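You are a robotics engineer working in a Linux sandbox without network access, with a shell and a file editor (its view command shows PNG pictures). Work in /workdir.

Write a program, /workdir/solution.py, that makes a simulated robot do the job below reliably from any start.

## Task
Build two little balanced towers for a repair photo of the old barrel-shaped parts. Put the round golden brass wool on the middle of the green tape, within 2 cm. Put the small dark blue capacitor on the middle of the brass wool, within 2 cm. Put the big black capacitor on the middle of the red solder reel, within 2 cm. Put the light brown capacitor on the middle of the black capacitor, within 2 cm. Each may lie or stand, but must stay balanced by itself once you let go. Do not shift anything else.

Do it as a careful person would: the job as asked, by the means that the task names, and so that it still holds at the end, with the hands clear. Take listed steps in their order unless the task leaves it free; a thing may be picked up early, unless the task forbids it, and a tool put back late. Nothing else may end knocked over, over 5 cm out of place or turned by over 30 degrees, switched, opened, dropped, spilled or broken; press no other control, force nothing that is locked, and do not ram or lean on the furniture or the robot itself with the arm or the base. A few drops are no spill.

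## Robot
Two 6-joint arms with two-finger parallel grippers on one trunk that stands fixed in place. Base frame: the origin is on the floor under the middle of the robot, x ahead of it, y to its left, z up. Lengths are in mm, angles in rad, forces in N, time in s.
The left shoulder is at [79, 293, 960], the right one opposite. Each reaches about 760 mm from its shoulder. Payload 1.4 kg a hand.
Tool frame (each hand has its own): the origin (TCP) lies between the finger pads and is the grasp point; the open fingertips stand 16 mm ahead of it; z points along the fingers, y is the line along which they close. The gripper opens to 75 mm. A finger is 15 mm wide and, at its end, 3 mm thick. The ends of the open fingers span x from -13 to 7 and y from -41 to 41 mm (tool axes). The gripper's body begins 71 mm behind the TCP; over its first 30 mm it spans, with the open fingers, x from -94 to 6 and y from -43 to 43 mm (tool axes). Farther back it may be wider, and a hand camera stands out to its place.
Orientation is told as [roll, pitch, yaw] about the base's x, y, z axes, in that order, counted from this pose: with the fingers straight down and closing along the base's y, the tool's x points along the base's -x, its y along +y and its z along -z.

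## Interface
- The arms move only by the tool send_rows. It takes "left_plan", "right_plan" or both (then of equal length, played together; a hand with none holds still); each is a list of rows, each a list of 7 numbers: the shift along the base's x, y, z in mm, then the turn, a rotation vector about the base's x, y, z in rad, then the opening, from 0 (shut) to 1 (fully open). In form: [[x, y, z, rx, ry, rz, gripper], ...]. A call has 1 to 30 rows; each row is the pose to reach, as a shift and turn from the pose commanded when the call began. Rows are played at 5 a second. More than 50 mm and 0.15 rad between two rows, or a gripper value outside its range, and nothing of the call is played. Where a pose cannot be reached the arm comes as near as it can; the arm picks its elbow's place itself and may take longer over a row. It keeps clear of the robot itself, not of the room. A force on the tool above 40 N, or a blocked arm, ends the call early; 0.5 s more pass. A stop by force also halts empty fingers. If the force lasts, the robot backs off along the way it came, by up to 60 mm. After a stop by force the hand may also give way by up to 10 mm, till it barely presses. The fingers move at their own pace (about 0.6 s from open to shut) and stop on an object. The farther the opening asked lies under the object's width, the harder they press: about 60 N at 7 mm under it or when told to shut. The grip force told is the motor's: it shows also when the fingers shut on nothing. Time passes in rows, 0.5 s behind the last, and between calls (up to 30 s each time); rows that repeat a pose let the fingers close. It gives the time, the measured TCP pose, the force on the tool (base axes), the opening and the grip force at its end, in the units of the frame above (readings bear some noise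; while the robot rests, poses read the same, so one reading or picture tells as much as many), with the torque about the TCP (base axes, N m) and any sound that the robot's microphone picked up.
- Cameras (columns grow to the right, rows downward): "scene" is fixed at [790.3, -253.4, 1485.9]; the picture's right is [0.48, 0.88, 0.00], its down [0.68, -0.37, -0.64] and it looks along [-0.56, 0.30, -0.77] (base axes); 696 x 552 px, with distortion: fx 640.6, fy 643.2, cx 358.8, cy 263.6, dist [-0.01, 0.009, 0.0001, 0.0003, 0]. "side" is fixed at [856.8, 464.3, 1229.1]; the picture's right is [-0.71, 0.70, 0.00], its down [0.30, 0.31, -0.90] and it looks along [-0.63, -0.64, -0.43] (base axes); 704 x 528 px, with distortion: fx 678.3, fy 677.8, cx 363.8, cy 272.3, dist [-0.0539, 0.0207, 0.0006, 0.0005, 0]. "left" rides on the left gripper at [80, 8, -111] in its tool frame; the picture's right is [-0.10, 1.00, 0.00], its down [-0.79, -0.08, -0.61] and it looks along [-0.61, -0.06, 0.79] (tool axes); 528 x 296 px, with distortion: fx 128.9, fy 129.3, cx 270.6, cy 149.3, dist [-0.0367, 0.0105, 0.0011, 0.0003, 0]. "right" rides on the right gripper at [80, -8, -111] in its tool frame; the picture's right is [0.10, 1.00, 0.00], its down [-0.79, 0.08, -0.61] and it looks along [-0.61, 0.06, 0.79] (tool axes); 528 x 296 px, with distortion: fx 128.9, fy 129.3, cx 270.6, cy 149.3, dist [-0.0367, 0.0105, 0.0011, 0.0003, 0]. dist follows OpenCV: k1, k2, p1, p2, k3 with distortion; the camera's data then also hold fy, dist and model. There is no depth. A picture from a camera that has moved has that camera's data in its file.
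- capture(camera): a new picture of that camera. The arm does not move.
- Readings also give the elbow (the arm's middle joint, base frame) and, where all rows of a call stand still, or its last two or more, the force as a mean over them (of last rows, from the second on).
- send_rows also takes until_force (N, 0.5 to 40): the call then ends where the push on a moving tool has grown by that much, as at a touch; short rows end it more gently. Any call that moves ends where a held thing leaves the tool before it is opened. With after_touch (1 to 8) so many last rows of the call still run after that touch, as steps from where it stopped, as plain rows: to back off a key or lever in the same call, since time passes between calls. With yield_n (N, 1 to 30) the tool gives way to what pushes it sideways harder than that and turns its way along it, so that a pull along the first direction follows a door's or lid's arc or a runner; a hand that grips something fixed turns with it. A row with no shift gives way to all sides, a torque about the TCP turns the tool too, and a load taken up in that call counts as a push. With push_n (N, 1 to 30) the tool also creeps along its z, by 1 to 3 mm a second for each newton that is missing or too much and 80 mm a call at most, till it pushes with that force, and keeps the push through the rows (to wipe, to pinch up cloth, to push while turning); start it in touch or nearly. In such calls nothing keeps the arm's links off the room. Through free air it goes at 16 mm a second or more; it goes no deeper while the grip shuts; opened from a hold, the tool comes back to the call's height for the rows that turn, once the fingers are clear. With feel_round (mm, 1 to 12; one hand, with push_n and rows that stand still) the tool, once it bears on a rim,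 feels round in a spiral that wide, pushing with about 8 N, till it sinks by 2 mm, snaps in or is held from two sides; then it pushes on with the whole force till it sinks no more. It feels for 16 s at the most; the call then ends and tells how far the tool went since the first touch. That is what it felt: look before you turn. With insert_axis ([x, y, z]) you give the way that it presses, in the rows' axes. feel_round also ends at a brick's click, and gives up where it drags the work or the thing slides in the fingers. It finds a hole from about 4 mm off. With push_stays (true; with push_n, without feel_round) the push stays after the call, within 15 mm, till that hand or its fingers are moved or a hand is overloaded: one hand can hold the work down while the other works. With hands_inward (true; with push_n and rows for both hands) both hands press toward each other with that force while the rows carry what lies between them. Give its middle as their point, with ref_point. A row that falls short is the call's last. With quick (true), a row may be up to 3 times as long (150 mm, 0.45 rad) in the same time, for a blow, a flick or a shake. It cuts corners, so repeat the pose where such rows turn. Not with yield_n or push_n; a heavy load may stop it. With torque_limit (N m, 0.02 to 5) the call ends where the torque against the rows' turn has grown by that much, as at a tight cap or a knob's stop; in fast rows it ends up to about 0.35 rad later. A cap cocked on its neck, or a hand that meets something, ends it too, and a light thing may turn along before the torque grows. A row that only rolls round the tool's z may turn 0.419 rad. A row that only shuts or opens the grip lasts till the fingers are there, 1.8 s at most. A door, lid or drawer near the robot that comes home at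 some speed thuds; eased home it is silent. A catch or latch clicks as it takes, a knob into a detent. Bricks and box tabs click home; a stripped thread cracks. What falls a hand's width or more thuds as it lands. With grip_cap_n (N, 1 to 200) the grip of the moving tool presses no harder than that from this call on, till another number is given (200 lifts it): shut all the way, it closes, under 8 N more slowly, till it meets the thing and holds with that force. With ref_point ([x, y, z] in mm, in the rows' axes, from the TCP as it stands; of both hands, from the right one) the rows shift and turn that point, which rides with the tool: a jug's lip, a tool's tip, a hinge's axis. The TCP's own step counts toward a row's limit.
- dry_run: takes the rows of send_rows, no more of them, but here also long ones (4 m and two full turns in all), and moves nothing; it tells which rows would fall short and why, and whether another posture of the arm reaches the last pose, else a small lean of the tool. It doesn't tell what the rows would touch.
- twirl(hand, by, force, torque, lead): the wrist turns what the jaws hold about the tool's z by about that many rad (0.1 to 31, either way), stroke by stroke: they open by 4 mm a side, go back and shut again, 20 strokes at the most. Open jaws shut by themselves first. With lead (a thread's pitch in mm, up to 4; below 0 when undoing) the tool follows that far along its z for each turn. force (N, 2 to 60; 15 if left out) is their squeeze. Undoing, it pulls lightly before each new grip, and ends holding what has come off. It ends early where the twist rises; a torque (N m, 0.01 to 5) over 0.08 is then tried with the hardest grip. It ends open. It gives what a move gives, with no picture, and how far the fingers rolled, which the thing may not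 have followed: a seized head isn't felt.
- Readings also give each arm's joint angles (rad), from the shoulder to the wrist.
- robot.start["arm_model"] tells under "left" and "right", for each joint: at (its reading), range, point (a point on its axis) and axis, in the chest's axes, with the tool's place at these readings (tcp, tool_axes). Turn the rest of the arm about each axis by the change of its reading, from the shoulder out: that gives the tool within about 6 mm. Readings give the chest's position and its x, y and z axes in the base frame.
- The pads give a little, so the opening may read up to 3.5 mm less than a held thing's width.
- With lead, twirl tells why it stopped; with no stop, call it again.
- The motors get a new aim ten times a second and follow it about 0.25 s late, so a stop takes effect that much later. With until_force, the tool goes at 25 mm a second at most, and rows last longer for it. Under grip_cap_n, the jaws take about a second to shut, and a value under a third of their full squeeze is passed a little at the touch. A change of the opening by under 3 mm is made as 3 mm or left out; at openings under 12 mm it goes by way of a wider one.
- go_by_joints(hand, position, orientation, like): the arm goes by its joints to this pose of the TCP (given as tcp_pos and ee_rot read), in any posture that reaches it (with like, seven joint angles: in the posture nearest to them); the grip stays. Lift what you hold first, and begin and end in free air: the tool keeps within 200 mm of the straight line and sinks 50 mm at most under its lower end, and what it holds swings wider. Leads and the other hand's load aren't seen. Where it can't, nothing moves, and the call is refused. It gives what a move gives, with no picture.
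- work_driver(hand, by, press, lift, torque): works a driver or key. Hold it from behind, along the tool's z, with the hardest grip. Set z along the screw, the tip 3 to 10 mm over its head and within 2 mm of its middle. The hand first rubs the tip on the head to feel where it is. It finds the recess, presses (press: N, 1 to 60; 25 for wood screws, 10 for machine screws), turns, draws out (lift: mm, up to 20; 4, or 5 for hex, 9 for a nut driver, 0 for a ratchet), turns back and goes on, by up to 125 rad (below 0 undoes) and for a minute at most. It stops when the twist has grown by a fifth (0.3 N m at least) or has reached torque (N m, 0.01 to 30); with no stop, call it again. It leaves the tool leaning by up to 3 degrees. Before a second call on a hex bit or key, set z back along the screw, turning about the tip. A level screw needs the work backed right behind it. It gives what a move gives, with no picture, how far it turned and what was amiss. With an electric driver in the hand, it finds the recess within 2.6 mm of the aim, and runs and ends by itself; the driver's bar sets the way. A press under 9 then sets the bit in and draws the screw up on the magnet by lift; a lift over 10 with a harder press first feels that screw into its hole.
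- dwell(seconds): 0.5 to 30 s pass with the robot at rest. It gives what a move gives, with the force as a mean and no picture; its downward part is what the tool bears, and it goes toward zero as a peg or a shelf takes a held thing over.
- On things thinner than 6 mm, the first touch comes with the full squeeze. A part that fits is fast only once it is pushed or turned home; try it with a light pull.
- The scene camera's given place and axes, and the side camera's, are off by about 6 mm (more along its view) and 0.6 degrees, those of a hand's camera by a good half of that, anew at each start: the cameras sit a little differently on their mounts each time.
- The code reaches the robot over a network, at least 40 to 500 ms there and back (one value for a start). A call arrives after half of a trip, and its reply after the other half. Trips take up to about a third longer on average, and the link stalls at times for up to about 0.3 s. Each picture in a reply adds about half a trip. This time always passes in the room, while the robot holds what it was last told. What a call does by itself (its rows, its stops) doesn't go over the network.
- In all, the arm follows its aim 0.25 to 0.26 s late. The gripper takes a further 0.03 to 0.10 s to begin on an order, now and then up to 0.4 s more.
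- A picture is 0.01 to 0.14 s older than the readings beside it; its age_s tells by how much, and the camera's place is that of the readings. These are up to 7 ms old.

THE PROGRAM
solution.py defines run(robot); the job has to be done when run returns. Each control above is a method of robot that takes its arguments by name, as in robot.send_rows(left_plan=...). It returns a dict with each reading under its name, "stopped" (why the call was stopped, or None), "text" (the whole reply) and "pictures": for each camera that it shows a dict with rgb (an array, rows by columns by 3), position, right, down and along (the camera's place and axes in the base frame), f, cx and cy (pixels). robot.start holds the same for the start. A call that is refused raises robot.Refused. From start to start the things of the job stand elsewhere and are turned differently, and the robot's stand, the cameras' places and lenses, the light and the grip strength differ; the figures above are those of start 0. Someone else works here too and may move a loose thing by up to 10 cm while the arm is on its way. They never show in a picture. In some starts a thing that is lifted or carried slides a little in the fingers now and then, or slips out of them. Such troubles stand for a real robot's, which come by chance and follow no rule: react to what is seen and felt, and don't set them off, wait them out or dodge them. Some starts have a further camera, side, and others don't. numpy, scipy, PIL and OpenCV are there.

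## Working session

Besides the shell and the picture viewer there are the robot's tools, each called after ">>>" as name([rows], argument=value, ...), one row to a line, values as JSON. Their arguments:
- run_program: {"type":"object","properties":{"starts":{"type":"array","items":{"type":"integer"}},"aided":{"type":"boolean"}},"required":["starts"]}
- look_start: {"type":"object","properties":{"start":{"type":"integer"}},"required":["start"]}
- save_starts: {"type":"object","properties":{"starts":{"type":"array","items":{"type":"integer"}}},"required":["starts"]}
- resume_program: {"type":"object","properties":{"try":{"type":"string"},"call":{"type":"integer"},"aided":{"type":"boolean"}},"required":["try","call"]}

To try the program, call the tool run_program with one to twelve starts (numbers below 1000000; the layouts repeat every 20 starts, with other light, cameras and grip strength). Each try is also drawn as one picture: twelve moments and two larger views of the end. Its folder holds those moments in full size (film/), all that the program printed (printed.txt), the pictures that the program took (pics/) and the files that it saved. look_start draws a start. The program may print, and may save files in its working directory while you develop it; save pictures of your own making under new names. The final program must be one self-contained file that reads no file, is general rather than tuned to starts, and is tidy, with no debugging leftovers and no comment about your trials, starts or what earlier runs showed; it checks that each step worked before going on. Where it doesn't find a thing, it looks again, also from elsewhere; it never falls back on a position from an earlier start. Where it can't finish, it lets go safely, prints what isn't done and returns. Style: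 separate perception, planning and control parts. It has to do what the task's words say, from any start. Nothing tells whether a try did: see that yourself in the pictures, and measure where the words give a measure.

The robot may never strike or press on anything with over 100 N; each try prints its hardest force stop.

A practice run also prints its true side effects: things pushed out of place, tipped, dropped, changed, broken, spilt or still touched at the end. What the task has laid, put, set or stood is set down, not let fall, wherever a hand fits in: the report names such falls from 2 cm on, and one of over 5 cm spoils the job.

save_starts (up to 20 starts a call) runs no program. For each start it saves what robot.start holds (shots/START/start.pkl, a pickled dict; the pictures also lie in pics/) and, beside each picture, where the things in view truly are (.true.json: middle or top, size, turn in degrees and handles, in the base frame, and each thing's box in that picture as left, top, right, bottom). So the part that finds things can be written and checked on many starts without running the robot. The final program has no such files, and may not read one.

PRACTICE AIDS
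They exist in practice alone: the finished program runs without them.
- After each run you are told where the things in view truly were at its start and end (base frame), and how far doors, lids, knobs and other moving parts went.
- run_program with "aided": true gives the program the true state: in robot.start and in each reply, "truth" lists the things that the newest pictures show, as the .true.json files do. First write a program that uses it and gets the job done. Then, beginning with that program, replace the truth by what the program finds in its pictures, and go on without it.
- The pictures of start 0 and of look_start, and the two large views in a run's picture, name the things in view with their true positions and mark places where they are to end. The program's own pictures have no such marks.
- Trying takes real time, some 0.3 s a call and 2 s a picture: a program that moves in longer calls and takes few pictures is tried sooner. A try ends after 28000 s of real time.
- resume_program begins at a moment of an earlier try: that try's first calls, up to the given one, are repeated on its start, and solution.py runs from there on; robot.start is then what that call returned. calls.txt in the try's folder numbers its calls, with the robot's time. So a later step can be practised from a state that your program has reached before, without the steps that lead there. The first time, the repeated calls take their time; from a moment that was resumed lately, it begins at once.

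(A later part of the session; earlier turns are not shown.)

```bash
cd /workdir && cat src/a_head.py src/b_see.py
```

```text
"""Build two towers: tape, brass wool, blue capacitor; reel, black capacitor, brown capacitor.

Lengths are in mm and angles in rad. The parts are: geometry, perception, planning, control.
"""
from collections import namedtuple
from itertools import product

import cv2
import numpy as np
from scipy.linalg import block_diag
from scipy.ndimage import map_coordinates
from scipy.optimize import minimize
from scipy.spatial.transform import Rotation as Rot

# ======================================================================================
# Geometry: poses, the things of the job and the gripper
# ======================================================================================

UP = np.array([0.0, 0.0, 1.0])
FINGERS_DOWN = np.diag([-1.0, 1.0, -1.0])
HANDS = ("left", "right")
STEPS = (("wool", "tape"), ("blue", "wool"), ("black", "reel"), ("brown", "black"))


def wrap(angle, period=2 * np.pi):
    return (angle + period / 2) % period - period / 2


def turn(axis, angle):
    return Rot.from_rotvec(np.multiply.outer(angle, axis)).as_matrix()


def spin(rotvec):
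    return Rot.from_rotvec(rotvec).as_matrix()


def rotvec(matrix):
    return Rot.from_matrix(matrix).as_rotvec()


def lying(yaw, roll=0.0):
    """Axes of a capacitor on its side: z along the barrel, the stripe on top at roll 0."""
    return Rot.from_euler("ZXY", [yaw, roll, np.pi / 2]).as_matrix()


def standing(twist):
    """Axes of a capacitor on end, with its leads up."""
    return turn(UP, twist) @ np.diag([1.0, -1.0, -1.0])


def yaw_of(pose):
    return np.arctan2(pose.R[1, 2], pose.R[0, 2])


def roll_of(pose):
    return np.arctan2(pose.R[2, 1], -pose.R[2, 0])


def tool_axes(heading, lean, bank=0.0):
    """Tool axes with the fingers leaning toward the heading; at bank 0 the closing line is level."""
    angles = np.stack(np.broadcast_arrays(heading, bank, np.negative(lean)), -1)
    return Rot.from_euler("ZXY", angles).as_matrix() @ FINGERS_DOWN


def tool_angles(axes):
    heading, bank, pitch = Rot.from_matrix(axes @ FINGERS_DOWN).as_euler("ZXY")
    return np.array([heading, -pitch, bank])


class Pose(namedtuple("Pose", "p R")):
    """A place and three axes (the columns of R). A change of pose is a shift and a rotation vector."""

    def __matmul__(self, other):
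        return Pose(self.p + self.R @ other.p, self.R @ other.R)

    def inverse(self):
        return Pose(-self.p @ self.R, self.R.T)

    def apply(self, points):
        return self.p + np.asarray(points) @ self.R.T

    def shifted(self, shift):
        return Pose(self.p + shift, self.R)

    def backed(self, distance):
        return Pose(self.p - distance * self.R[..., 2], self.R)

    def nudged(self, change):
        return Pose(self.p + change[:3], spin(change[3:]) @ self.R)

    def minus(self, other):
        return np.concatenate([self.p - other.p, rotvec(self.R @ other.R.T)])


# A thing is a few cylinders along its own z. The colours serve only to find it.
Part = namedtuple("Part", "radius low high wall top ring_colour hole ring stripe offset",
                  defaults=(None, None, 0.0, 0.0, 0.0, 0.0))
Kind = namedtuple("Kind", "title parts below above radius length roughness grain", defaults=(0.0,))
Body = namedtuple("Body", "name pose")
MAT, WHITE, SHADE = (68, 66, 72), (235, 235, 235), (60, 45, 38)


def capacitor(title, radius, length, stripe, lead_gap, colour, dome=()):
    end = length / 2
    body = Part(radius, -end, end, colour, colour, (95, 95, 100), ring=0.78 * radius, stripe=stripe)
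    leads = [Part(0.55, -end - 3.5, 0.0, (170, 170, 170), offset=s * lead_gap / 2) for s in (-1, 1)]
    return Kind(title, (body, *leads, *dome), radius, radius, radius, length, 1.7)


KINDS = {
    "tape": Kind("green tape", (
        Part(31.1, -9.5, 9.5, (50, 135, 60), (125, 210, 130), (240, 230, 205), 16.8, 20.2),), 9.5, 9.5, 31.0, 0.0, 1.0),
    "reel": Kind("red reel", (
        Part(28.0, -14.0, -11.5, (185, 45, 50)),
        Part(24.0, -14.0, 11.0, (165, 140, 140), hole=8.0),
        Part(28.0, 11.0, 13.5, (200, 50, 55), (240, 95, 100), hole=8.0)), 14.0, 14.0, 28.0, 0.0, 1.0),
    "wool": Kind("brass wool", (
        Part(21.0, -12.0, 4.0, (90, 65, 35), (125, 95, 55)),
        Part(18.0, 0.0, 12.0, (150, 115, 60))), 12.0, 17.0, 23.0, 0.0, 4.0, 2.0),
    "brown": capacitor("light brown capacitor", 9.0, 28.0, 2.5, 7.5, (220, 190, 140),
                       [Part(6.0, 0.0, 16.5, (150, 140, 140))]),
    "black": capacitor("big black capacitor", 11.0, 33.6, 3.0, 9.5, (62, 62, 62)),
    "blue": capacitor("dark blue capacitor", 8.0, 24.6, 2.4, 7.0, (55, 58, 92)),
}
FACET = np.pi / 4


def on_end(body):
    return KINDS[body.name].length > 0 and abs(body.pose.R[2, 2]) > 0.7


def on_side(body):
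    return KINDS[body.name].length > 0 and not on_end(body)


def foot(name, axes):
    """Height of a thing's centre over its lowest point."""
    kind, upright = KINDS[name], min(abs(axes[2, 2]), 1.0)
    if not kind.length:
        return kind.below
    return kind.radius * np.sqrt(1 - upright ** 2) + upright * max(part.high for part in kind.parts)


def settled(body):
    """The nearest axes in which a thing can rest: a capacitor lies on one of eight flats, or stands."""
    if on_side(body):
        return lying(yaw_of(body.pose), FACET * np.round(roll_of(body.pose) / FACET))
    return standing(np.arctan2(body.pose.R[1, 0], body.pose.R[0, 0])) if on_end(body) else np.eye(3)


def resting(name, x, y, level, axes):
    return Body(name, Pose(np.array([x, y, level + foot(name, axes)]), axes))


# The left gripper in its tool frame, fully open; the right one is its mirror image.
OPEN_WIDTH, FINGERTIP = 75.0, 16.0
LEFT_MOUNT = Pose(np.array([80.35, 7.9, -110.9]), Rot.from_euler("xyz", [-37.75, 0, 95.6], True).as_matrix())
# Its straight edges: the finger they ride on (0: the body), then both ends.
GRIPPER_EDGES = np.array([
    (-1, 5.2, -41.8, 10.0, 5.0, -45.0, -5.7), (-1, 4.8, -46.4, -9.7, 5.1, -62.6, -50.8),
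    (-1, 5.5, -37.6, 4.7, 10.8, -37.4, -54.6), (-1, -8.1, -37.2, 13.8, -47.5, -37.5, -42.2),
    (-1, 6.2, -61.1, -60.5, 6.3, -43.1, -60.5), (-1, -0.1, -45.2, -57.9, -20.7, -45.4, -58.1),
    (-1, -1.3, -66.8, -58.1, -51.1, -67.5, -58.0), (1, 1.1, 36.6, 13.5, -34.5, 37.5, -31.8),
    (1, 7.4, 37.6, 0.1, 15.8, 37.4, -61.0), (1, 4.9, 46.5, -10.0, 4.8, 60.8, -44.3),
    (1, 6.0, 61.0, -48.5, 5.8, 61.5, -61.8), (1, 5.7, 28.2, -63.0, 6.8, 58.6, -61.5),
    (1, 5.9, 34.0, -67.6, 6.1, 60.6, -68.1), (1, -6.8, 69.1, -63.8, -45.8, 69.4, -63.8),
    (0, 3.8, -23.4, -78.8, 3.9, 23.4, -78.9), (0, 2.0, -18.4, -83.5, 2.0, -9.4, -83.5),
    (0, 2.1, 17.0, -83.5, 2.1, 26.3, -83.8), (0, 2.0, -17.9, -88.3, 2.0, -8.9, -88.4),
    (0, 2.0, -1.0, -88.4, 2.1, 9.4, -88.4), (0, 2.1, 17.0, -88.3, 2.0, 25.4, -88.4),
    (0, -35.9, -26.6, -86.5, -36.0, -26.1, -98.7), (0, -36.0, 27.6, -87.7, -36.1, 27.0, -99.3),
    (0, -10.1, -33.4, -87.1, -51.5, -33.9, -86.9), (0, -9.3, 35.8, -86.8, -55.6, 34.8, -87.2),
])
# Balls that cover the shut hand: the finger they ride on, centre and radius.
HULL = np.array([(side, x, side * y, z, radius) for side in (-1, 1) for x, y, z, radius in (
    (-2, 0, 11, 5), (-7, 0, -3, 9), (-12, 2, -24, 14), (-20, 6, -50, 22), (-22, 12, -72, 26))] + [
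    (0, -25, 0, -100, 45), (0, -72, -25, -80, 24), (0, -72, 25, -80, 24), (0, -60, 0, -170, 50),
    (0, 0, 0, -170, 45), (0, 45, 0, -112, 16), (0, 88, 0, -116, 22)], float)


def hull(tool, width):
    """Centres of the hand's balls, for one tool pose or many."""
    centres = HULL[:, 1:4] + np.outer(HULL[:, 0], [0, width / 2, 0])
    return tool.p[..., None, :] + centres @ np.swapaxes(tool.R, -1, -2)


class Kinematics:
    """Closed-form inverse kinematics of one arm, from the robot's own arm model."""

    JOINTS = [0, 1, 3, 4, 5, 6]

    def __init__(self, model, chest):
        self.at, self.limits, self.axes = (np.array(model[key], float)[self.JOINTS] for key in ("at", "range", "axis"))
        self.axes /= np.linalg.norm(self.axes, axis=1, keepdims=True)
        self.points = np.array(model["point"])[self.JOINTS] + chest
        self.base = self.points[0]
        self.tool = Rot.from_matrix(np.array(model["tool_axes"]).T).as_matrix()
        side, swing, roll = self.axes[1], self.axes[4], self.axes[5]
        wrist = self.points[5] + roll * ((self.points[4] - self.points[5]) @ roll)
        self.wrist_in_tool = (wrist - model["tcp"] - chest) @ self.tool
        ahead = np.cross(side, UP)
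        self.pan = np.arctan2(ahead[1], ahead[0])
        chain = np.vstack([self.points[1:4], wrist]) - self.base
        chain = chain @ ahead + 1j * chain[:, 2]
        self.shoulder, self.links = chain[0], np.diff(chain)
        self.wrist_frame = np.column_stack([side, swing, np.cross(side, swing)])
        self.roll_sign = np.sign(roll @ self.wrist_frame[:, 2])
        self.swing_offset = np.arcsin(self.roll_sign * roll @ side)

    def azimuth(self, point):
        return np.arctan2(point[..., 1] - self.base[1], point[..., 0] - self.base[0])

    def solve(self, tool):
        """Joint angles for one tool pose or many, and the reach left over (below 0: too far)."""
        wrist = tool.p + tool.R @ self.wrist_in_tool
        pan = wrap(self.azimuth(wrist) - self.pan)
        rest = turn(UP, -pan) @ tool.R @ self.tool.T @ turn(self.axes[4], self.swing_offset)
        rest = self.wrist_frame.T @ rest @ self.wrist_frame
        pitch = np.arctan2(-rest[..., 1, 2], rest[..., 2, 2])
        swing = np.arcsin(np.clip(rest[..., 0, 2], -1, 1)) - self.swing_offset
        roll = np.arctan2(-rest[..., 0, 1], rest[..., 0, 0]) * self.roll_sign
        x, y, z = np.moveaxis(wrist - self.base, -1, 0)
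        span = np.hypot(x, y) + 1j * z - self.links[2] * np.exp(-1j * pitch) - self.shoulder
        upper, fore, distance = abs(self.links[0]), abs(self.links[1]), abs(span)
        lift = np.arccos(np.clip((upper ** 2 + distance ** 2 - fore ** 2) / (2 * upper * distance), -1, 1))
        bend = np.arccos(np.clip((distance ** 2 - upper ** 2 - fore ** 2) / (2 * upper * fore), -1, 1))
        first = np.angle(self.links[0]) - np.angle(span) - lift
        second = bend - np.angle(self.links[0] / self.links[1])
        angles = self.at + np.stack([pan * self.axes[0, 2], first, second, pitch - first - second, swing, roll], -1)
        angles[..., 5] = wrap(angles[..., 5])
        return angles, upper + fore - distance

    def slopes(self, tool):
        """How far each joint (rows) turns for a small shift or turn of the tool."""
        steps = np.repeat([0.1, 0.001], 3)
        moved = np.array([self.solve(tool.nudged(step))[0] for step in np.diag(steps)])
        return wrap(moved - self.solve(tool)[0]).T / steps

    def skeleton(self, tool):
        """Shoulder, elbow, the forearm's end and the wrist."""
        angles, points = self.solve(tool)[0] - self.at, self.points[1:4].copy()
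        for joint in (2, 1, 0):
            pivot = self.points[joint]
            points[joint:] = pivot + (points[joint:] - pivot) @ turn(self.axes[joint], angles[joint]).T
        return np.vstack([points, tool.apply(self.wrist_in_tool)])
from a_head import *
# ======================================================================================
# Perception: pictures, and matching the things' shapes to them
# ======================================================================================

SECTORS = 8
INNER, STRIPE, BOTTOM, RING, TOP, LABELS = range(SECTORS, SECTORS + 6)
SUBPIXELS = np.array([[i + 0.5, 3 * i % 7 + 0.5] for i in range(7)]) / 7 - 0.5
Fit = namedtuple("Fit", "pose amounts covariance score noise")


class View:
    """A picture, its lens, the camera's pose (axes: right, down, along) and what hides parts of it."""

    def __init__(self, camera, picture):
        self.camera = camera
        self.rgb = np.asarray(picture["rgb"], np.float32)
        axes = np.column_stack([picture[key] for key in ("right", "down", "along")])
        self.pose = Pose(np.array(picture["position"], float), Rot.from_matrix(axes).as_matrix())
        self.f = picture["f"]
        self.lens = np.array([[self.f, 0, picture["cx"]], [0, picture.get("fy", self.f), picture["cy"]], [0, 0, 1]])
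        self.dist = np.array(picture.get("dist", np.zeros(5)), float)
        self.size = np.array(self.rgb.shape[1::-1])
        self.hidden = np.zeros(self.rgb.shape[:2], np.uint8)

    def project(self, points, pose=None):
        pose = pose or self.pose
        local = (np.reshape(points, (-1, 3)) - pose.p) @ pose.R
        flat = np.clip(local[:, :2] / np.maximum(local[:, 2:], 1.0), -3, 3)
        flat = np.column_stack([flat, np.ones(len(flat))])
        return cv2.projectPoints(flat, np.zeros(3), np.zeros(3), self.lens, self.dist)[0][:, 0]

    def rays(self, pixels):
        flat = cv2.undistortPoints(np.reshape(pixels, (-1, 1, 2)).astype(np.float32), self.lens, self.dist)[:, 0]
        return np.column_stack([flat, np.ones(len(flat))]) @ self.pose.R.T

    def on_level(self, pixels, height):
        rays = self.rays(pixels)
        return self.pose.p + rays * (height - self.pose.p[2]) / np.minimum(rays[:, 2:], -1e-3)

    def pixel_size(self, point):
        return max((point - self.pose.p) @ self.pose.R[:, 2], 1.0) / self.f

    def box(self, body):
        angles = np.arange(12) * np.pi / 6
        circle = np.column_stack([np.cos(angles), np.sin(angles), np.zeros(12)])
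        rims = [part.radius * circle + end * UP for part in KINDS[body.name].parts for end in (part.low, part.high)]
        pixels = self.project(body.pose.apply(np.vstack(rims)))
        return pixels.min(0), pixels.max(0)

    def shows(self, body):
        low, high = self.box(body)
        return (self.pixel_size(body.pose.p) * self.f > 45 and np.max(high - low) < 150
                and np.all(low > -0.2 * (high - low)) and np.all(high < self.size + 0.2 * (high - low)))

    def hide_gripper(self, tool, width):
        """Mark what a hand camera's own gripper hides."""
        pad = [(7, -1, 19), (-9, -1, 18), (-64, -1, -32), (-30, 0, -62), (15, 0, -62)]
        back = [(7, 0, 19), (7, 5, 19), (7, 10, -8), (7, 26, -46), (7, 28, -62), (7, 28, -70), (-50, 34, -66),
                (-20, 4, -62), (13, 0, -62)]
        faces = [(np.array(face) + [0, width / 2, 0]) * [1, side, 1] for face in (pad, back) for side in (-1, 1)]
        faces.append([(7, -44, -61), (7, 44, -61), (7, 44, -88), (-20, 34, -170), (-20, -34, -170), (7, -44, -88)])
        for face in faces:
            cv2.fillPoly(self.hidden, [np.round(self.project(tool.apply(face)) * 4).astype(np.int32)], 1, shift=2)

    def arm_mask(self, kinematics, tool, width):
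        """What an arm that does not carry this camera hides."""
        joints, mask = kinematics.skeleton(tool), np.zeros_like(self.hidden)
        links = np.linspace(joints[:-1], joints[1:], 10).reshape(-1, 3)
        for centre, radius in zip([*hull(tool, width), *links], [*HULL[:, 4] + 10] + [48] * len(links)):
            if (centre - self.pose.p) @ self.pose.R[:, 2] > radius:
                pixel = np.round(self.project(centre)[0]).astype(int)
                cv2.circle(mask, pixel.tolist(), int(radius / self.pixel_size(centre)), 1, -1)
        return mask


def cast(body, eye, rays):
    """Depth and surface label where each ray meets a body. Wall labels run on smoothly round it."""
    origin = ((eye - body.pose.p) @ body.pose.R).astype(np.float32)
    direction = body.pose.R.T.astype(np.float32) @ rays
    depth = np.full(rays.shape[1], np.inf, np.float32)
    label = np.zeros_like(depth)
    level = np.maximum(direction[0] ** 2 + direction[1] ** 2, 1e-9)
    for index, part in enumerate(KINDS[body.name].parts):
        ox, oy = origin[0], origin[1] - part.offset
        middle = -(ox * direction[0] + oy * direction[1]) / level
        miss = (ox * ox + oy * oy) / level - middle * middle
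        hit = np.flatnonzero(miss * level < part.radius ** 2)
        (dx, dy, dz), middle, miss, scale = direction[:, hit], middle[hit], miss[hit], level[hit]
        half = np.sqrt(np.maximum(part.radius ** 2 / scale - miss, 0))
        ends = (np.array([[part.low], [part.high]], np.float32) - origin[2]) / np.where(dz == 0, 1e-9, dz)
        t = np.maximum(ends.min(0), middle - half)
        on_end = t > middle - half
        radius = np.hypot(ox + t * dx, oy + t * dy)
        inside = on_end & (radius < part.hole)
        t = np.where(inside, middle + np.sqrt(np.maximum(part.hole ** 2 / scale - miss, 0)), t)
        x, y = ox + t * dx, oy + t * dy
        surface = np.minimum(np.arctan2(y, -x) * (SECTORS / 2 / np.pi) % SECTORS, SECTORS - 1e-3)
        surface[(x < 0) & (np.abs(y) < part.stripe)] = STRIPE
        surface = np.where(on_end, np.where(dz > 0, BOTTOM, np.where(radius < part.ring, RING, TOP)), surface)
        surface[inside] = INNER
        front = (t > 0) & (t < np.minimum(ends.max(0), middle + half)) & (t < depth[hit])
        depth[hit[front]], label[hit[front]] = t[front], surface[front] + index * LABELS
    return depth, label


def palette(body):
    """A colour for each surface label; the light comes from above."""
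    side, bottom = (0.7, 1.2) if on_end(body) else (1.0, 0.6)
    return np.array([colour for part in KINDS[body.name].parts for colour in [
        *[np.multiply(side, part.wall)] * SECTORS, SHADE, WHITE, np.multiply(bottom, part.wall),
        part.ring_colour or part.wall, part.top or part.wall]], np.float32)


class Patch:
    """The pixels round one body, in which it can be drawn among its neighbours."""

    def __init__(self, view, body, others, margin=5):
        low, high = view.box(body)
        self.view, self.name = view, body.name
        self.low = np.clip(np.floor(low - margin), 0, view.size - 2).astype(int)
        self.high = np.clip(np.ceil(high + margin + 1), self.low + 2, view.size).astype(int)
        window = np.s_[self.low[1]:self.high[1], self.low[0]:self.high[0]]
        self.shape = tuple(self.high - self.low)[::-1]
        self.pixels = np.mgrid[window].reshape(2, -1)[::-1].T
        self.image, self.open = view.rgb[window].reshape(-1, 3), view.hidden[window].ravel() == 0
        self.rays = view.rays(self.pixels[:, None] + SUBPIXELS).T.astype(np.float32, order="C")
        self.depth = np.full(self.rays.shape[1], np.inf, np.float32)
        self.label = np.zeros_like(self.depth)
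        self.colours = palette(body)
        self.own = len(self.colours)
        for other in others:
            low, high = view.box(other)
            if other.name != body.name and np.all(low < self.high) and np.all(high > self.low):
                depth, label = cast(other, view.pose.p, self.rays)
                self.label = np.where(depth < self.depth, label + len(self.colours), self.label)
                self.depth = np.minimum(depth, self.depth)
                self.colours = np.vstack([self.colours, palette(other)])

    def coverage(self, pose):
        """Share of each pixel (rows) that each surface (columns) takes, with the body at this pose or absent."""
        depth, label = self.depth, self.label
        if pose is not None:
            depth, label = cast(Body(self.name, pose), self.view.pose.p, self.rays)
            depth, label = np.minimum(depth, self.depth), np.where(depth < self.depth, label, self.label)
        hit = np.flatnonzero(np.isfinite(depth))
        first = label[hit].astype(int)
        share = label[hit] - first
        second = np.where(first % LABELS == SECTORS - 1, first + 1 - SECTORS, first + (share > 0))
        row, cells = hit // len(SUBPIXELS) * len(self.colours), len(self.pixels) * len(self.colours)
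        total = np.bincount(row + first, 1 - share, cells) + np.bincount(row + second, share, cells)
        return total.reshape(len(self.pixels), -1).astype(np.float32) / len(SUBPIXELS)

    def soften(self, layers, blur):
        layers = np.ascontiguousarray(layers, np.float32).reshape(*self.shape, -1)
        return cv2.GaussianBlur(layers, (0, 0), blur).reshape(len(self.pixels), -1)

    def widen(self, shares, margin):
        disc = cv2.getStructuringElement(cv2.MORPH_ELLIPSE, (2 * margin + 1,) * 2)
        return cv2.dilate((shares.sum(1) > 0.2).astype(np.uint8).reshape(self.shape), disc).ravel() > 0

    def template(self, pose):
        return self.soften(MAT + self.coverage(pose) @ (self.colours - np.float32(MAT)), 0.8)

    def score(self, pose, region):
        """How well the body accounts for what its neighbours leave unexplained in a region."""
        blur = max(KINDS[self.name].grain / self.view.pixel_size(pose.p), 0.1)
        without = self.soften(self.coverage(None), np.hypot(0.8, blur))
        without = np.column_stack([without, np.ones(len(without))])[region]
        both = self.soften(np.hstack([self.template(pose), self.image]), blur)[region]
        both = both - without @ np.linalg.solve(without.T @ without + 0.01 * np.eye(without.shape[1]), without.T @ both)
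        shared, power = (both[:, :3] * both[:, 3:]).sum(), (both[:, :3] ** 2).sum() + 1
        return likeness(shared / np.sqrt(power * (both[:, 3:] ** 2).sum() + 1), shared / power)


def likeness(correlation, gain):
    """A correlation, marked down where the contrast is far from the expected one."""
    return correlation * np.clip(np.minimum(gain / 0.35, 2.2 / np.maximum(gain, 1e-3)), 0, 1)


def share_in_sight(view, body, others):
    """How much of a body neither its neighbours nor the robot should hide."""
    if not view.shows(body):
        return 0.0
    patch = Patch(view, body, others, margin=0)
    whole = np.isfinite(cast(body, view.pose.p, patch.rays)[0]).sum() / len(SUBPIXELS)
    return patch.coverage(body.pose)[patch.open, :patch.own].sum() / (whole + 1)


def match(view, body, reach, others):
    """Likeness of the picture to the body for each shift of up to reach pixels."""
    patch = Patch(view, body, others, margin=3)
    (x0, y0), (x1, y1) = patch.low, patch.high + 2 * reach
    image = cv2.copyMakeBorder(view.rgb, *[reach] * 4, cv2.BORDER_CONSTANT, value=MAT)[y0:y1, x0:x1]
    template = patch.template(body.pose).reshape(*patch.shape, 3)
    template -= template.mean((0, 1))
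    gain = cv2.matchTemplate(image, template, cv2.TM_CCOEFF) / ((template ** 2).sum() + 1)
    return likeness(cv2.matchTemplate(image, template, cv2.TM_CCOEFF_NORMED), gain)


def fit(view, body, moves, prior, others, start=None):
    """Refine a body's pose along the given moves (rows), all its surface colours and the blur being free.

    prior is the covariance of the moves' amounts. The amounts and covariance given back are what
    the picture alone tells.
    """
    def posed(values):
        return body.pose.nudged(values @ moves)

    def design(values, softness):
        cover = patch.soften(patch.coverage(posed(values))[:, used], softness)
        return np.hstack([cover, (1 - cover.sum(1, keepdims=True)) * ramp])

    amounts, blur = np.zeros(len(moves)) if start is None else start, 0.7
    sight_line = (body.pose.p - view.pose.p) / np.linalg.norm(body.pose.p - view.pose.p)
    sweep = np.linalg.norm(np.cross(moves[:, :3], sight_line), axis=1) + 0.1 * np.linalg.norm(moves[:, :3], axis=1)
    steps = 0.5 / (sweep / view.pixel_size(body.pose.p) + 14 * np.linalg.norm(moves[:, 3:], axis=1))
    stiffness = block_diag(np.linalg.inv(prior / np.outer(steps, steps)), 0.15)
    for count in range(9):
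        if count in (0, 2):
            patch = Patch(view, Body(body.name, posed(amounts)), others)
            coverage = patch.coverage(posed(amounts))
            region, used, trust = patch.widen(coverage[:, :patch.own], 3) & patch.open, coverage.sum(0) > 0.3, 1.0
            ramp = (patch.pixels - patch.pixels.mean(0)) / np.ptp(patch.pixels, axis=0)
            ramp = np.column_stack([np.ones(len(ramp)), ramp, ramp ** 2, ramp.prod(1)])
            if region.sum() < 25 or not used.any():
                return None
        weight = (region * trust)[:, None]
        basis = design(amounts, blur)
        solve = np.linalg.solve(basis.T @ (basis * weight) + 0.02 * np.eye(basis.shape[1]), (basis * weight).T)
        target = patch.image - np.average(patch.image, 0, weight[:, 0])
        colours = solve @ target
        residual = target - basis @ colours
        noise = residual.T @ (residual * weight) / weight.sum()
        whiten = np.linalg.cholesky(np.linalg.inv(noise + (0.1 * np.trace(noise) + 4) * np.eye(3)))
        slopes = [(design(amounts + step, blur) - design(amounts - step, blur)) / 2 for step in np.diag(steps)]
        slopes = [slope @ colours for slope in slopes + [design(amounts, blur + 0.1) - basis]]
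        slopes = np.array([((slope - basis @ (solve @ slope)) @ whiten * np.sqrt(weight / 4)).ravel()
                           for slope in slopes])
        information, state = slopes @ slopes.T, np.append(amounts / steps, 10 * (blur - 0.7))
        pull = slopes @ (residual @ whiten * np.sqrt(weight / 4)).ravel()
        change = np.linalg.solve(information + stiffness + 0.02 * np.eye(len(state)), pull - stiffness @ state)
        change /= max(1.0, np.abs(change[:-1]).max() / 3)
        amounts, blur = amounts + change[:-1] * steps, np.clip(blur + 0.1 * change[-1], 0.4, 1.6)
        trust = 1 / (1 + ((residual @ whiten) ** 2).sum(1) / 9)
        if count > 1 and np.abs(change[:-1]).max() < 0.15:
            break
    covariance = np.linalg.inv(information + np.diag([1e-3] * len(moves) + [0.15]))
    alone = (state + change + covariance @ stiffness @ (state + change))[:-1] * steps
    return Fit(posed(amounts), alone, covariance[:-1, :-1] * np.outer(steps, steps),
               patch.score(posed(amounts), region), np.sqrt(np.mean(residual[region] ** 2)))


def compare(view, bodies, others):
    """What each of several poses of one body leaves unexplained in the same pixels."""
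    patch = Patch(view, bodies[0], others, margin=int(14 / view.pixel_size(bodies[0].pose.p)) + 3)
    coverages = [patch.coverage(body.pose) for body in bodies]
    region = patch.widen(sum(coverages)[:, :patch.own], 2) & patch.open
    misfits = []
    for coverage in coverages:
        cover = patch.soften(coverage, 0.8)
        ground = (1 - cover.sum(1, keepdims=True)) * (patch.pixels - patch.pixels.mean(0)) / 20
        basis = np.column_stack([cover, ground, np.ones(len(cover))])[region]
        colours = np.linalg.solve(basis.T @ basis + 0.2 * np.eye(basis.shape[1]), basis.T @ patch.image[region])
        misfits.append(np.sum((patch.image[region] - basis @ colours) ** 2))
    return np.array(misfits)


def gripper_mirror(hand):
    return np.diag([1.0, 1.0 if hand == "left" else -1.0, 1.0])


def nominal_mount(hand):
    mirror = gripper_mirror(hand)
    return Pose(mirror @ LEFT_MOUNT.p, mirror @ LEFT_MOUNT.R @ np.diag([mirror[1, 1], 1, 1]))


def fit_mount(hand, shots):
    """Where the hand camera truly sits, from the gripper's edges in some (view, opening) pairs."""
    mirror, nominal = gripper_mirror(hand), nominal_mount(hand)
    along = np.linspace(0, 1, 12)[:, None]
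    prepared = []
    for view, width in shots:
        grey = cv2.GaussianBlur(np.log(view.rgb.mean(2) + 15), (0, 0), 0.7)
        points = GRIPPER_EDGES[:, None, 1:4] * (1 - along) + GRIPPER_EDGES[:, None, 4:] * along
        points[..., 1] += GRIPPER_EDGES[:, :1] * (width - OPEN_WIDTH) / 2
        prepared.append((view, points @ mirror, [cv2.Sobel(grey, cv2.CV_32F, *order) / 8 for order in ((1, 0), (0, 1))]))

    def cost(change):
        mount, total = nominal.nudged(change), 0.0
        for view, points, gradients in prepared:
            pixels = view.project(points, mount).reshape(len(points), -1, 2)
            run = pixels[:, -1] - pixels[:, 0]
            length = np.linalg.norm(run, axis=1, keepdims=True)
            gx, gy = (map_coordinates(g, [pixels[..., 1], pixels[..., 0]], order=1) for g in gradients)
            contrast = np.abs(np.clip((gx * run[:, 1:] - gy * run[:, :1]) / length, -0.15, 0.15).mean(1))
            total += np.sqrt((contrast + 0.003) * length[:, 0]).sum()
        return 0.05 * ((change / ([2.5] * 3 + [0.004] * 3)) ** 2).sum() - total

    grid = [np.append(nominal.R @ shift, np.zeros(3)) for shift in product(range(-9, 10), range(-9, 10), range(-6, 7, 3))]
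    simplex = np.vstack([np.zeros(6), np.diag([1.0] * 3 + [0.004] * 3)])
    fits = [minimize(cost, guess, method="Nelder-Mead", options={"initial_simplex": guess + simplex, "xatol": 0.03, "fatol": 0.002})
            for guess in sorted(grid, key=cost)[:3]]
    return nominal.nudged(min(fits, key=lambda result: result.fun).x)
```

```bash
cd /workdir && cat src/c_find.py src/d_world.py
```

```text
from b_see import *
# ======================================================================================
# Perception: searching for a thing
# ======================================================================================

# Only first guesses: the height of the bench is measured, and the hand cameras look beyond the area.
BENCH = 780.0
WORK_AREA = ((280.0, 680.0), (-375.0, 375.0))
LEVEL_MOVES = np.eye(6)[[0, 1, 5]]
# A thing against the mat, as logarithms: its tint (red and blue over green), the leeway of that and
# how much brighter it is at most. Then how many times steeper than the mat's grain its outline is.
LOOKS = {"tape": ((-0.35, -0.35), 0.5, 2.0, 3.5), "reel": ((0.5, 0.0), 0.7, 2.0, 4.0),
         "wool": ((0.17, -0.42), 0.18, 1.0, 2.5), "brown": ((0.11, -0.25), 0.18, 2.0, 5.5),
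         "black": ((0.02, -0.03), 0.13, 0.15, 2.6), "blue": ((-0.02, 0.16), 0.17, 0.25, 2.6)}
ENOUGH = 0.72
Spot = namedtuple("Spot", "x y level reach support")
Find = namedtuple("Find", "quality body support")


def postures(name, fallen=False):
    """Axes to look for a thing in. A capacitor that may have fallen lies on any flat, or stands."""
    if not KINDS[name].length:
        return [np.eye(3)]
    yaws = np.arange(10) * np.pi / 10
    if not fallen:
        return [lying(yaw) for yaw in yaws]
    return ([lying(yaw, FACET * count) for yaw in yaws for count in (0, -1, 1, -2, 2, 4)]
            + [standing(FACET * count) for count in range(8)])


def tiles(area, pitch, level, support=None):
    xs, ys = (np.linspace(low + pitch / 2, high - pitch / 2, int(np.ceil((high - low) / pitch))) for low, high in area)
    return [Spot(x, y, level, 0.7 * pitch, support) for x in xs for y in ys]


def overlaps(body, others):
    kind = KINDS[body.name]
    for other in others:
        offset, theirs = body.pose.p - other.pose.p, KINDS[other.name]
        if (np.linalg.norm(offset[:2]) < kind.radius + theirs.radius - 4
                and 5 - kind.above - theirs.below < offset[2] < kind.below + theirs.above - 5):
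            return True
    return False


def peaks(view, name, spots, others, fallen):
    """Rough places near the spots where the picture is like the thing."""
    found = []
    for spot, axes in product(spots, postures(name, fallen)):
        body = resting(name, *spot[:3], axes)
        if not view.shows(body):
            continue
        reach = int(min(spot.reach / view.pixel_size(body.pose.p) + 2, 90))
        scores = match(view, body, reach, others if spot.support else ())
        for _ in range(3):
            _, score, _, peak = cv2.minMaxLoc(scores)
            cv2.circle(scores, peak, 10, 0, -1)
            pixel = view.project(body.pose.p)[0] + peak - reach
            moved = Body(name, Pose(view.on_level(pixel, body.pose.p[2])[0], body.pose.R))
            column, row = np.clip(pixel, 0, view.size - 1).astype(int)
            if (score > 0.25 and np.abs(moved.pose.p - body.pose.p).max() < spot.reach
                    and not view.hidden[row, column] and not overlaps(moved, others)):
                found.append(Find(score, moved, spot.support))
    return found


def quality(view, body, others, support):
    """From 0 to 1: has the picture this thing's pattern, size, colour and a closed outline here?

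    Colour counts only on the bench, for a glossy thing mirrors its support.
    """
    sight_line = body.pose.p - view.pose.p
    moves = np.vstack([LEVEL_MOVES, np.append(sight_line, np.zeros(3))])
    sized = fit(view, body, moves, np.diag([6, 6, 0.3, 0.15]) ** 2, others)
    if sized is None or not view.shows(body):
        return 0.0
    size_error = np.log(np.linalg.norm(sized.pose.p - view.pose.p) / np.linalg.norm(sight_line))
    margin = int(8 / view.pixel_size(body.pose.p)) + 2
    patch = Patch(view, body, others, margin=margin)
    coverage = patch.coverage(body.pose)
    own = coverage[:, :patch.own]
    inside = patch.soften(own.sum(1), 0.8)[:, 0]
    near = patch.widen(own, margin) & patch.open
    core = near & (inside > 0.8) & (patch.soften(own[:, STRIPE], 0.8)[:, 0] < 0.2)
    around = near & ~patch.widen(own, 2)
    mat = around & ~patch.widen(coverage, 2)
    rim = near & (np.abs(inside - 0.5) < 0.3)
    if min(core.sum(), around.sum(), rim.sum()) < 5:
        return 0.0
    shade, (tint, leeway, brightest, sharpness) = np.log(patch.image + 8), LOOKS[body.name]
    errors = [size_error / 0.09]
    if mat.sum() > 20 and not support:
        dim = patch.image.max(1) <= max(235, np.percentile(patch.image[core].max(1), 25))
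        red, green, blue = (shade[core & dim] - np.median(shade[mat], 0)).T
        errors += [*(np.median([red - green, blue - green], axis=1) - tint) / leeway,
                   max(np.median(green) - brightest, 0) / 0.25]
    slopes = np.linalg.norm(np.gradient(patch.soften(shade, 0.6).reshape(*patch.shape, 3), axis=(0, 1)), axis=(0, 3))
    outline = np.median(slopes.ravel()[rim]) / (np.median(slopes.ravel()[around]) + 1e-3)
    score = patch.score(body.pose, near)
    DEBUG.append((score, *(errors + [0] * 3)[:4], outline))
    return score * np.exp(-0.5 * np.sum(np.square(errors))) * min(outline / sharpness, 1)
DEBUG = []


def reversed_body(body):
    return Body(body.name, Pose(body.pose.p, turn(UP, np.pi) @ body.pose.R @ turn(UP, -2 * roll_of(body.pose))))


def search(view, name, spots, others, fallen, suspicion):
    """All that could be the thing near the spots, the likeliest first. Suspicion lowers a find's quality."""
    tried, found, (most, apart) = [], [], (16, 4) if fallen else (7, 14)
    guesses = sorted(peaks(view, name, spots, others, fallen), key=lambda find: suspicion(find.body) - find.quality)
    for _, body, support in guesses:
        rivals = [old for old, under in tried if under == support]
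        if len(rivals) == (4 if support else most) or any(
                np.linalg.norm(body.pose.p - old.pose.p) < apart and on_end(body) == on_end(old) for old in rivals):
            continue
        tried.append((body, support))
        fits = [fit(view, option, LEVEL_MOVES, np.diag([6, 6, 0.3]) ** 2, others)
                for option in ([body, reversed_body(body)] if on_side(body) else [body])]
        if all(fits):
            body = Body(name, min(fits, key=lambda result: result.noise).pose)
            found.append(Find(quality(view, body, others, support) - suspicion(body), body, support))
        if not fallen and any(find.quality > ENOUGH for find in found):
            break
    return sorted(found, key=lambda find: -find.quality)


class Backdrop:
    """A fixed camera's picture with all the things found: what else lies about, and what has changed since."""

    def __init__(self, view, bodies):
        self.view, self.shade = view, self.shades(view)
        self.known = view.hidden == 0
        for body in bodies:
            self.known[self.window(body, 4)] = False
        mat = cv2.medianBlur(view.rgb.astype(np.uint8), 61)
        self.clutter = self.known & ((self.shade - np.log(mat + 8.0)).max(2) > 0.45)
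        self.same = np.zeros_like(self.known)

    @staticmethod
    def shades(view):
        return np.log(cv2.GaussianBlur(view.rgb, (0, 0), 1) + 8)

    def window(self, body, margin=0.0):
        grow = margin / self.view.pixel_size(body.pose.p)
        low, high = np.maximum(np.array(self.view.box(body)) + [[-grow], [grow + 1]], 0).astype(int)
        return np.s_[low[1]:high[1], low[0]:high[0]]

    def compare(self, view):
        change = self.shades(view) - self.shade
        change -= np.median(change, (0, 1))
        self.view, self.same = view, self.known & (view.hidden == 0) & (np.abs(change).max(2) < 0.12)

    def expire(self):
        self.same[:] = False

    def blind(self, body):
        window = self.known[self.window(body)]
        return window.sum() < 0.5 * window.size

    def unchanged(self, body):
        window = self.same[self.window(body)]
        return window.sum() > 0.9 * window.size

    def cluttered(self, body, margin):
        return self.clutter[self.window(body, margin)].sum() * self.view.pixel_size(body.pose.p) ** 2 > 60
from c_find import *
# ======================================================================================
# Perception: keeping track of hands and things
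# ======================================================================================

HAND_ERROR = np.repeat([5.0, 0.05], 3)
HAND_PLAY = np.repeat([0.4, 0.003], 3)
CAMERA_ERROR = np.array([4.0, 4.0, 7.0, 0.008, 0.008, 0.008])
# How far a thing may have crept, unseen, before a hand comes to it.
DRIFT = np.array([3.0, 3.0, 0.0, 0.0, 0.0, 0.08])
LEAST_SCORE, LEAST_QUALITY, MOST_SURPRISE = 0.33, 0.25, 18.0
Sighting = namedtuple("Sighting", "body fit rows noise surprise")


class World:
    """Poses of the bench, cameras, hands and things, with one joint covariance (a Kalman filter).

    The pose of a held thing is kept in the tool frame of the hand that holds it.
    """

    NAMES = ("bench", "scene", "side", *HANDS, *KINDS)

    def __init__(self, start):
        chest = np.array(start["chest position"])
        self.kinematics = {hand: Kinematics(start["arm_model"][hand], chest) for hand in HANDS}
        self.mounts = {hand: nominal_mount(hand) for hand in HANDS}
        self.covariance = np.zeros((6 * len(self.NAMES),) * 2)
        self.poses, self.readings, self.widths = {}, {}, {}
        self.supports, self.doubted, self.sought, self.fallen, self.refuted = {}, set(), set(), set(), []
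        self.held = self.holder = self.held_lean = self.held_on_end = self.backdrop = None
        self.reset("bench", Pose(BENCH * UP, np.eye(3)), [0, 0, 4, 0, 0, 0])
        for hand in HANDS:
            self.follow(hand, start)

    def block(self, name):
        first = 6 * self.NAMES.index(name)
        return slice(first, first + 6)

    def reset(self, name, pose, spread, axes=np.eye(3)):
        part, root = self.block(name), block_diag(axes, axes) * spread
        self.poses[name] = pose
        self.covariance[part] = self.covariance[:, part] = 0
        self.covariance[part, part] = root @ root.T

    def loosen(self, name, spread):
        self.covariance[self.block(name), self.block(name)] += np.diag(np.square(spread))

    def surprise(self, rows, innovation, noise):
        return innovation @ np.linalg.solve(rows @ self.covariance @ rows.T + noise, innovation)

    def update(self, rows, innovation, noise):
        total = rows @ self.covariance @ rows.T + noise * max(1.0, self.surprise(rows, innovation, noise) / 8)
        gain = np.linalg.solve(total, rows @ self.covariance).T
        self.covariance -= gain @ total @ gain.T
        for name, change in zip(self.NAMES, (gain @ innovation).reshape(-1, 6)):
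            if name in self.poses:
                self.poses[name] = self.poses[name].nudged(change)

    def follow(self, hand, reply):
        """Move a hand as its readings tell. What was learnt of their error fades with the way gone."""
        axes = Rot.from_euler("xyz", reply[f"{hand}_ee_rot"]).as_matrix() @ FINGERS_DOWN
        reading, part = Pose(np.array(reply[f"{hand}_tcp_pos"], float), axes), self.block(hand)
        if hand in self.readings:
            way, angle = np.linalg.norm(reading.minus(self.readings[hand]).reshape(2, 3), axis=1)
            kept = np.exp(-0.5 * np.repeat([way / 300 + angle / 2, way / 700 + angle / 2.2], 3) ** 2)
            self.poses[hand] = reading.nudged(kept * self.poses[hand].minus(self.readings[hand]))
            self.covariance[part] *= kept[:, None]
            self.covariance[:, part] *= kept
            self.loosen(hand, np.hypot(np.sqrt(1 - kept ** 2) * HAND_ERROR, HAND_PLAY))
        else:
            self.reset(hand, reading, HAND_ERROR)
        self.readings[hand], self.widths[hand] = reading, reply[f"{hand}_gripper_width"]

    # ---- where things are

    def knows(self, name):
        return name in self.supports and name not in self.doubted

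    def body(self, name):
        return Body(name, self.poses[self.holder] @ self.poses[name] if name == self.held else self.poses[name])

    def bodies(self, *left_out):
        return [self.body(name) for name in KINDS if (self.knows(name) or name == self.held) and name not in left_out]

    def tower(self, name):
        """A thing and all that lies under it."""
        return [name, *self.tower(self.supports.get(name))] if name else []

    def level(self, support):
        """Height of a thing's top, or of the bench."""
        return self.poses["bench"].p[2] + sum(KINDS[name].below + KINDS[name].above for name in self.tower(support))

    def rest(self, body, support, spread):
        """Take a body to rest on a support (None: the bench)."""
        name, pose = resting(body.name, *body.pose.p[:2], self.level(support), settled(body))
        self.reset(name, pose, [spread, spread, 100, 0.008, 0.008, spread / 25])
        self.supports[name] = support
        rows = np.zeros((1, len(self.covariance)))
        rows[0, [self.block(name).start + 2, self.block("bench").start + 2]] = 1, -1
        self.update(rows, np.zeros(1), np.array([[0.3 ** 2]]))

    def take(self, hand, name):
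        """The jaws have shut on a thing, which centres and squares it."""
        tool, pose = self.poses[hand], self.poses[name]
        heading, lean, _ = tool_angles(tool.R)
        askew = wrap(yaw_of(pose) - heading, np.pi) if on_side(Body(name, pose)) else 0.0
        axes = tool_axes(heading, lean).T @ turn(UP, -askew) @ pose.R
        self.held, self.holder, self.held_lean, self.held_on_end = name, hand, lean, on_end(Body(name, pose))
        self.reset(name, Pose((pose.p - tool.p) @ tool.R * [1, 0, 1], axes), np.zeros(6))
        del self.supports[name]

    def let_go(self, support):
        """The held thing has left the hand. It counts as lying on the support once it is seen there."""
        body, self.held = self.body(self.held), None
        self.rest(body, support, 3.0)
        self.doubted.add(body.name)
        if not support:
            self.fallen.add(body.name)

    # ---- what pictures tell

    def camera(self, name):
        return self.poses[name] @ self.mounts[name] if name in HANDS else self.poses[name]

    def view(self, camera, picture):
        view = View(camera, picture)
        if camera not in self.poses:
            self.reset(camera, view.pose, CAMERA_ERROR, view.pose.R)
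        view.pose = self.camera(camera)
        for hand in HANDS:
            if hand == camera:
                view.hide_gripper(self.poses[hand], self.widths[hand])
            else:
                view.hidden |= view.arm_mask(self.kinematics[hand], self.poses[hand], self.widths[hand])
        return view

    def in_sight(self, view, name):
        body = self.body(name)
        return (view.pixel_size(body.pose.p) < KINDS[name].radius / 3.5
                and share_in_sight(view, body, self.bodies(name)) > 0.35)

    def sight(self, view, name):
        """Fit a thing in a picture, within the doubt about it and about the camera."""
        body, kind, others = self.body(name), KINDS[name], self.bodies(name)
        rows = np.zeros((6, len(self.covariance)))
        rows[:, self.block(name)], rows[:, self.block(view.camera)] = np.eye(6), -np.eye(6)
        rows[:3, self.block(view.camera)][:, 3:] = np.cross(np.eye(3), body.pose.p - self.poses[view.camera].p)
        distance, pixel = np.linalg.norm(body.pose.p - view.pose.p), view.pixel_size(body.pose.p)
        along = (body.pose.p - view.pose.p) / distance
        across = np.cross(view.pose.R[:, 1], along)
        across /= np.linalg.norm(across)
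        moves = block_diag([across, np.cross(along, across), along], body.pose.R.T)[:6 if kind.length else 5]
        rows = moves @ rows
        floor = np.array([0.18 * pixel] * 2 + [0.012 * distance] + [0.025] * 3)[:len(moves)]
        prior = rows @ self.covariance @ rows.T + np.diag(floor ** 2)
        # Shadows falsify a thing's apparent size and turn more than its place.
        floor *= kind.roughness * np.repeat([1, 2.5], [2, len(moves) - 2])
        to_pixels = (view.project(body.pose.p + moves[:2, :3]) - view.project(body.pose.p)).T
        spread = to_pixels @ prior[:2, :2] @ to_pixels.T
        reach, start = int(min(3.2 * np.sqrt(np.linalg.eigvalsh(spread)[1]), 60)), None
        if reach > 3:
            shifts = np.mgrid[-reach:reach + 1, -reach:reach + 1].reshape(2, -1)[::-1].T
            scores = match(view, body, reach, others).ravel() - 0.015 * (shifts @ np.linalg.inv(spread) * shifts).sum(1)
            start = prior[:, :2] @ np.linalg.solve(to_pixels @ prior[:2, :2], shifts[scores.argmax()])
        result = fit(view, body, moves, prior, others, start)
        if result is None:
            return None
        noise = result.covariance + np.diag(floor ** 2)
        surprise = self.surprise(rows, result.amounts, noise)
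        TRACE(self, view, name, result, surprise)
        if surprise > MOST_SURPRISE or result.score < LEAST_SCORE + 0.02 * surprise:
            return None
        return Sighting(Body(name, result.pose), result, rows, noise, surprise)

    def state(self):
        return dict(self.poses), self.covariance.copy()

    def restore(self, state):
        self.poses, self.covariance = dict(state[0]), state[1].copy()

    def second_thoughts(self, view, name, first):
        """Allow that a thing was shifted, rolled or taken the wrong way round; gives the best sighting."""
        before, pose = self.state(), self.poses[name]
        options = [(first, before, 0.8)] if first else []
        rolls, flip = [turn(UP, FACET * count) for count in (0, -1, 1, -2, 2, -3, 3, 4)], turn([1, 0, 0], np.pi)
        turns = [*rolls[:3], flip] if KINDS[name].length else rolls[:1]
        if KINDS[name].length and name in self.fallen and not self.supports[name]:
            turns = rolls + [flip @ roll for roll in rolls]
        for change in turns:
            self.rest(Body(name, Pose(pose.p, pose.R @ change)), self.supports[name], 6.0)
            sighting = self.sight(view, name)
            if sighting and sighting.fit.score > LEAST_SCORE + 0.2:
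                options.append((sighting, self.state(), 0.9 if change is turns[0] else 1.0))
            self.restore(before)
        if not options:
            return None
        misfits = compare(view, [option[0].body for option in options], self.bodies(name))
        best, state, _ = options[np.argmin(misfits * [option[2] for option in options])]
        self.restore(state)
        return best

    def check(self, view, name, wanted=False, thorough=False):
        """Look for a thing at its place and take the sighting in. A doubted capacitor must also look the part."""
        before, sighting = self.state(), self.sight(view, name)
        if thorough or (wanted and not sighting):
            sighting = self.second_thoughts(view, name, sighting)
        if sighting:
            self.update(sighting.rows, sighting.fit.amounts, sighting.noise)
            view.pose = self.camera(view.camera)
            support = self.supports[name]
            least = LEAST_QUALITY if support else 0.6 * LEAST_QUALITY
            if (name not in self.doubted or not KINDS[name].length
                    or quality(view, self.body(name), self.bodies(name), support) > least):
                self.doubted -= set(self.tower(name))
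                return True
        self.restore(before)
        view.pose = self.camera(view.camera)
        return False

    def observe(self, view, wanted=(), thorough=()):
        """Take in a picture. Gives the things seen and what bears them; a wanted one that fails to show is doubted.

        What surprises least goes first, so that a thing that was moved is not mistaken for an error of the camera.
        """
        def oddness(name):
            sighting = self.sight(view, name)
            return sighting.surprise - 5 * sighting.fit.score if sighting else np.inf

        seen = set()
        for name in sorted((name for name in self.supports if self.in_sight(view, name)), key=oddness):
            if self.check(view, name, name in wanted, name in thorough):
                seen.update(self.tower(name))
            elif name in wanted and name not in seen:
                self.doubted.add(name)
        return seen

    def recognises(self, view, name):
        """Check from close by that a thing is there and, at the first visit, that it is no look-alike."""
        self.loosen(name, DRIFT)
        if not self.refutations(self.body(name)):
            self.doubted.add(name)
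        if name in self.observe(view, [name], [name]):
            return True
        self.refute(name)
        return False

    def refute(self, name):
        """A thing is not at its place: it is to be searched for, and that place counts less from now on."""
        self.refuted.append(self.body(name))
        del self.supports[name]
        if self.backdrop and self.backdrop.blind(self.body(name)):
            self.backdrop = None

    def refutations(self, body):
        return sum(name == body.name and np.linalg.norm(pose.p - body.pose.p) < 15 for name, pose in self.refuted)

    def recover(self, view, name):
        """Search a picture for a thing whose place is not known; from the second time on, also as fallen."""
        others, last, again = self.bodies(name), self.poses.get(name), name in self.sought
        self.sought.add(name)
        if again:
            self.fallen.add(name)
        spots = tiles(WORK_AREA, 50 if view.camera in HANDS else 125, self.level(None))
        spots = [spot for spot in spots if view.pixel_size(np.array(spot[:3])) < KINDS[name].radius / 4]
        for other, pose in others if again else ():
            radius = KINDS[other].radius
            if other != self.held and name not in self.tower(other) and radius > KINDS[name].radius:
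                spots += tiles(pose.p[:2, None] + [-radius, radius], 22, self.level(other), other)

        def suspicion(body):
            way = np.linalg.norm(body.pose.p - last.p) if last else 0.0
            unchanged = self.backdrop is not None and self.backdrop.unchanged(body)
            return np.interp(way, [110, 300], [0, 0.25]) + 0.2 * self.refutations(body) + 0.45 * unchanged

        finds = search(view, name, spots, others, again and KINDS[name].length > 0, suspicion)
        if not finds or finds[0].quality < LEAST_QUALITY:
            return False
        self.rest(finds[0].body, finds[0].support, 30.0)
        self.doubted.add(name)
        return self.check(view, name)
def TRACE(*a): pass
```

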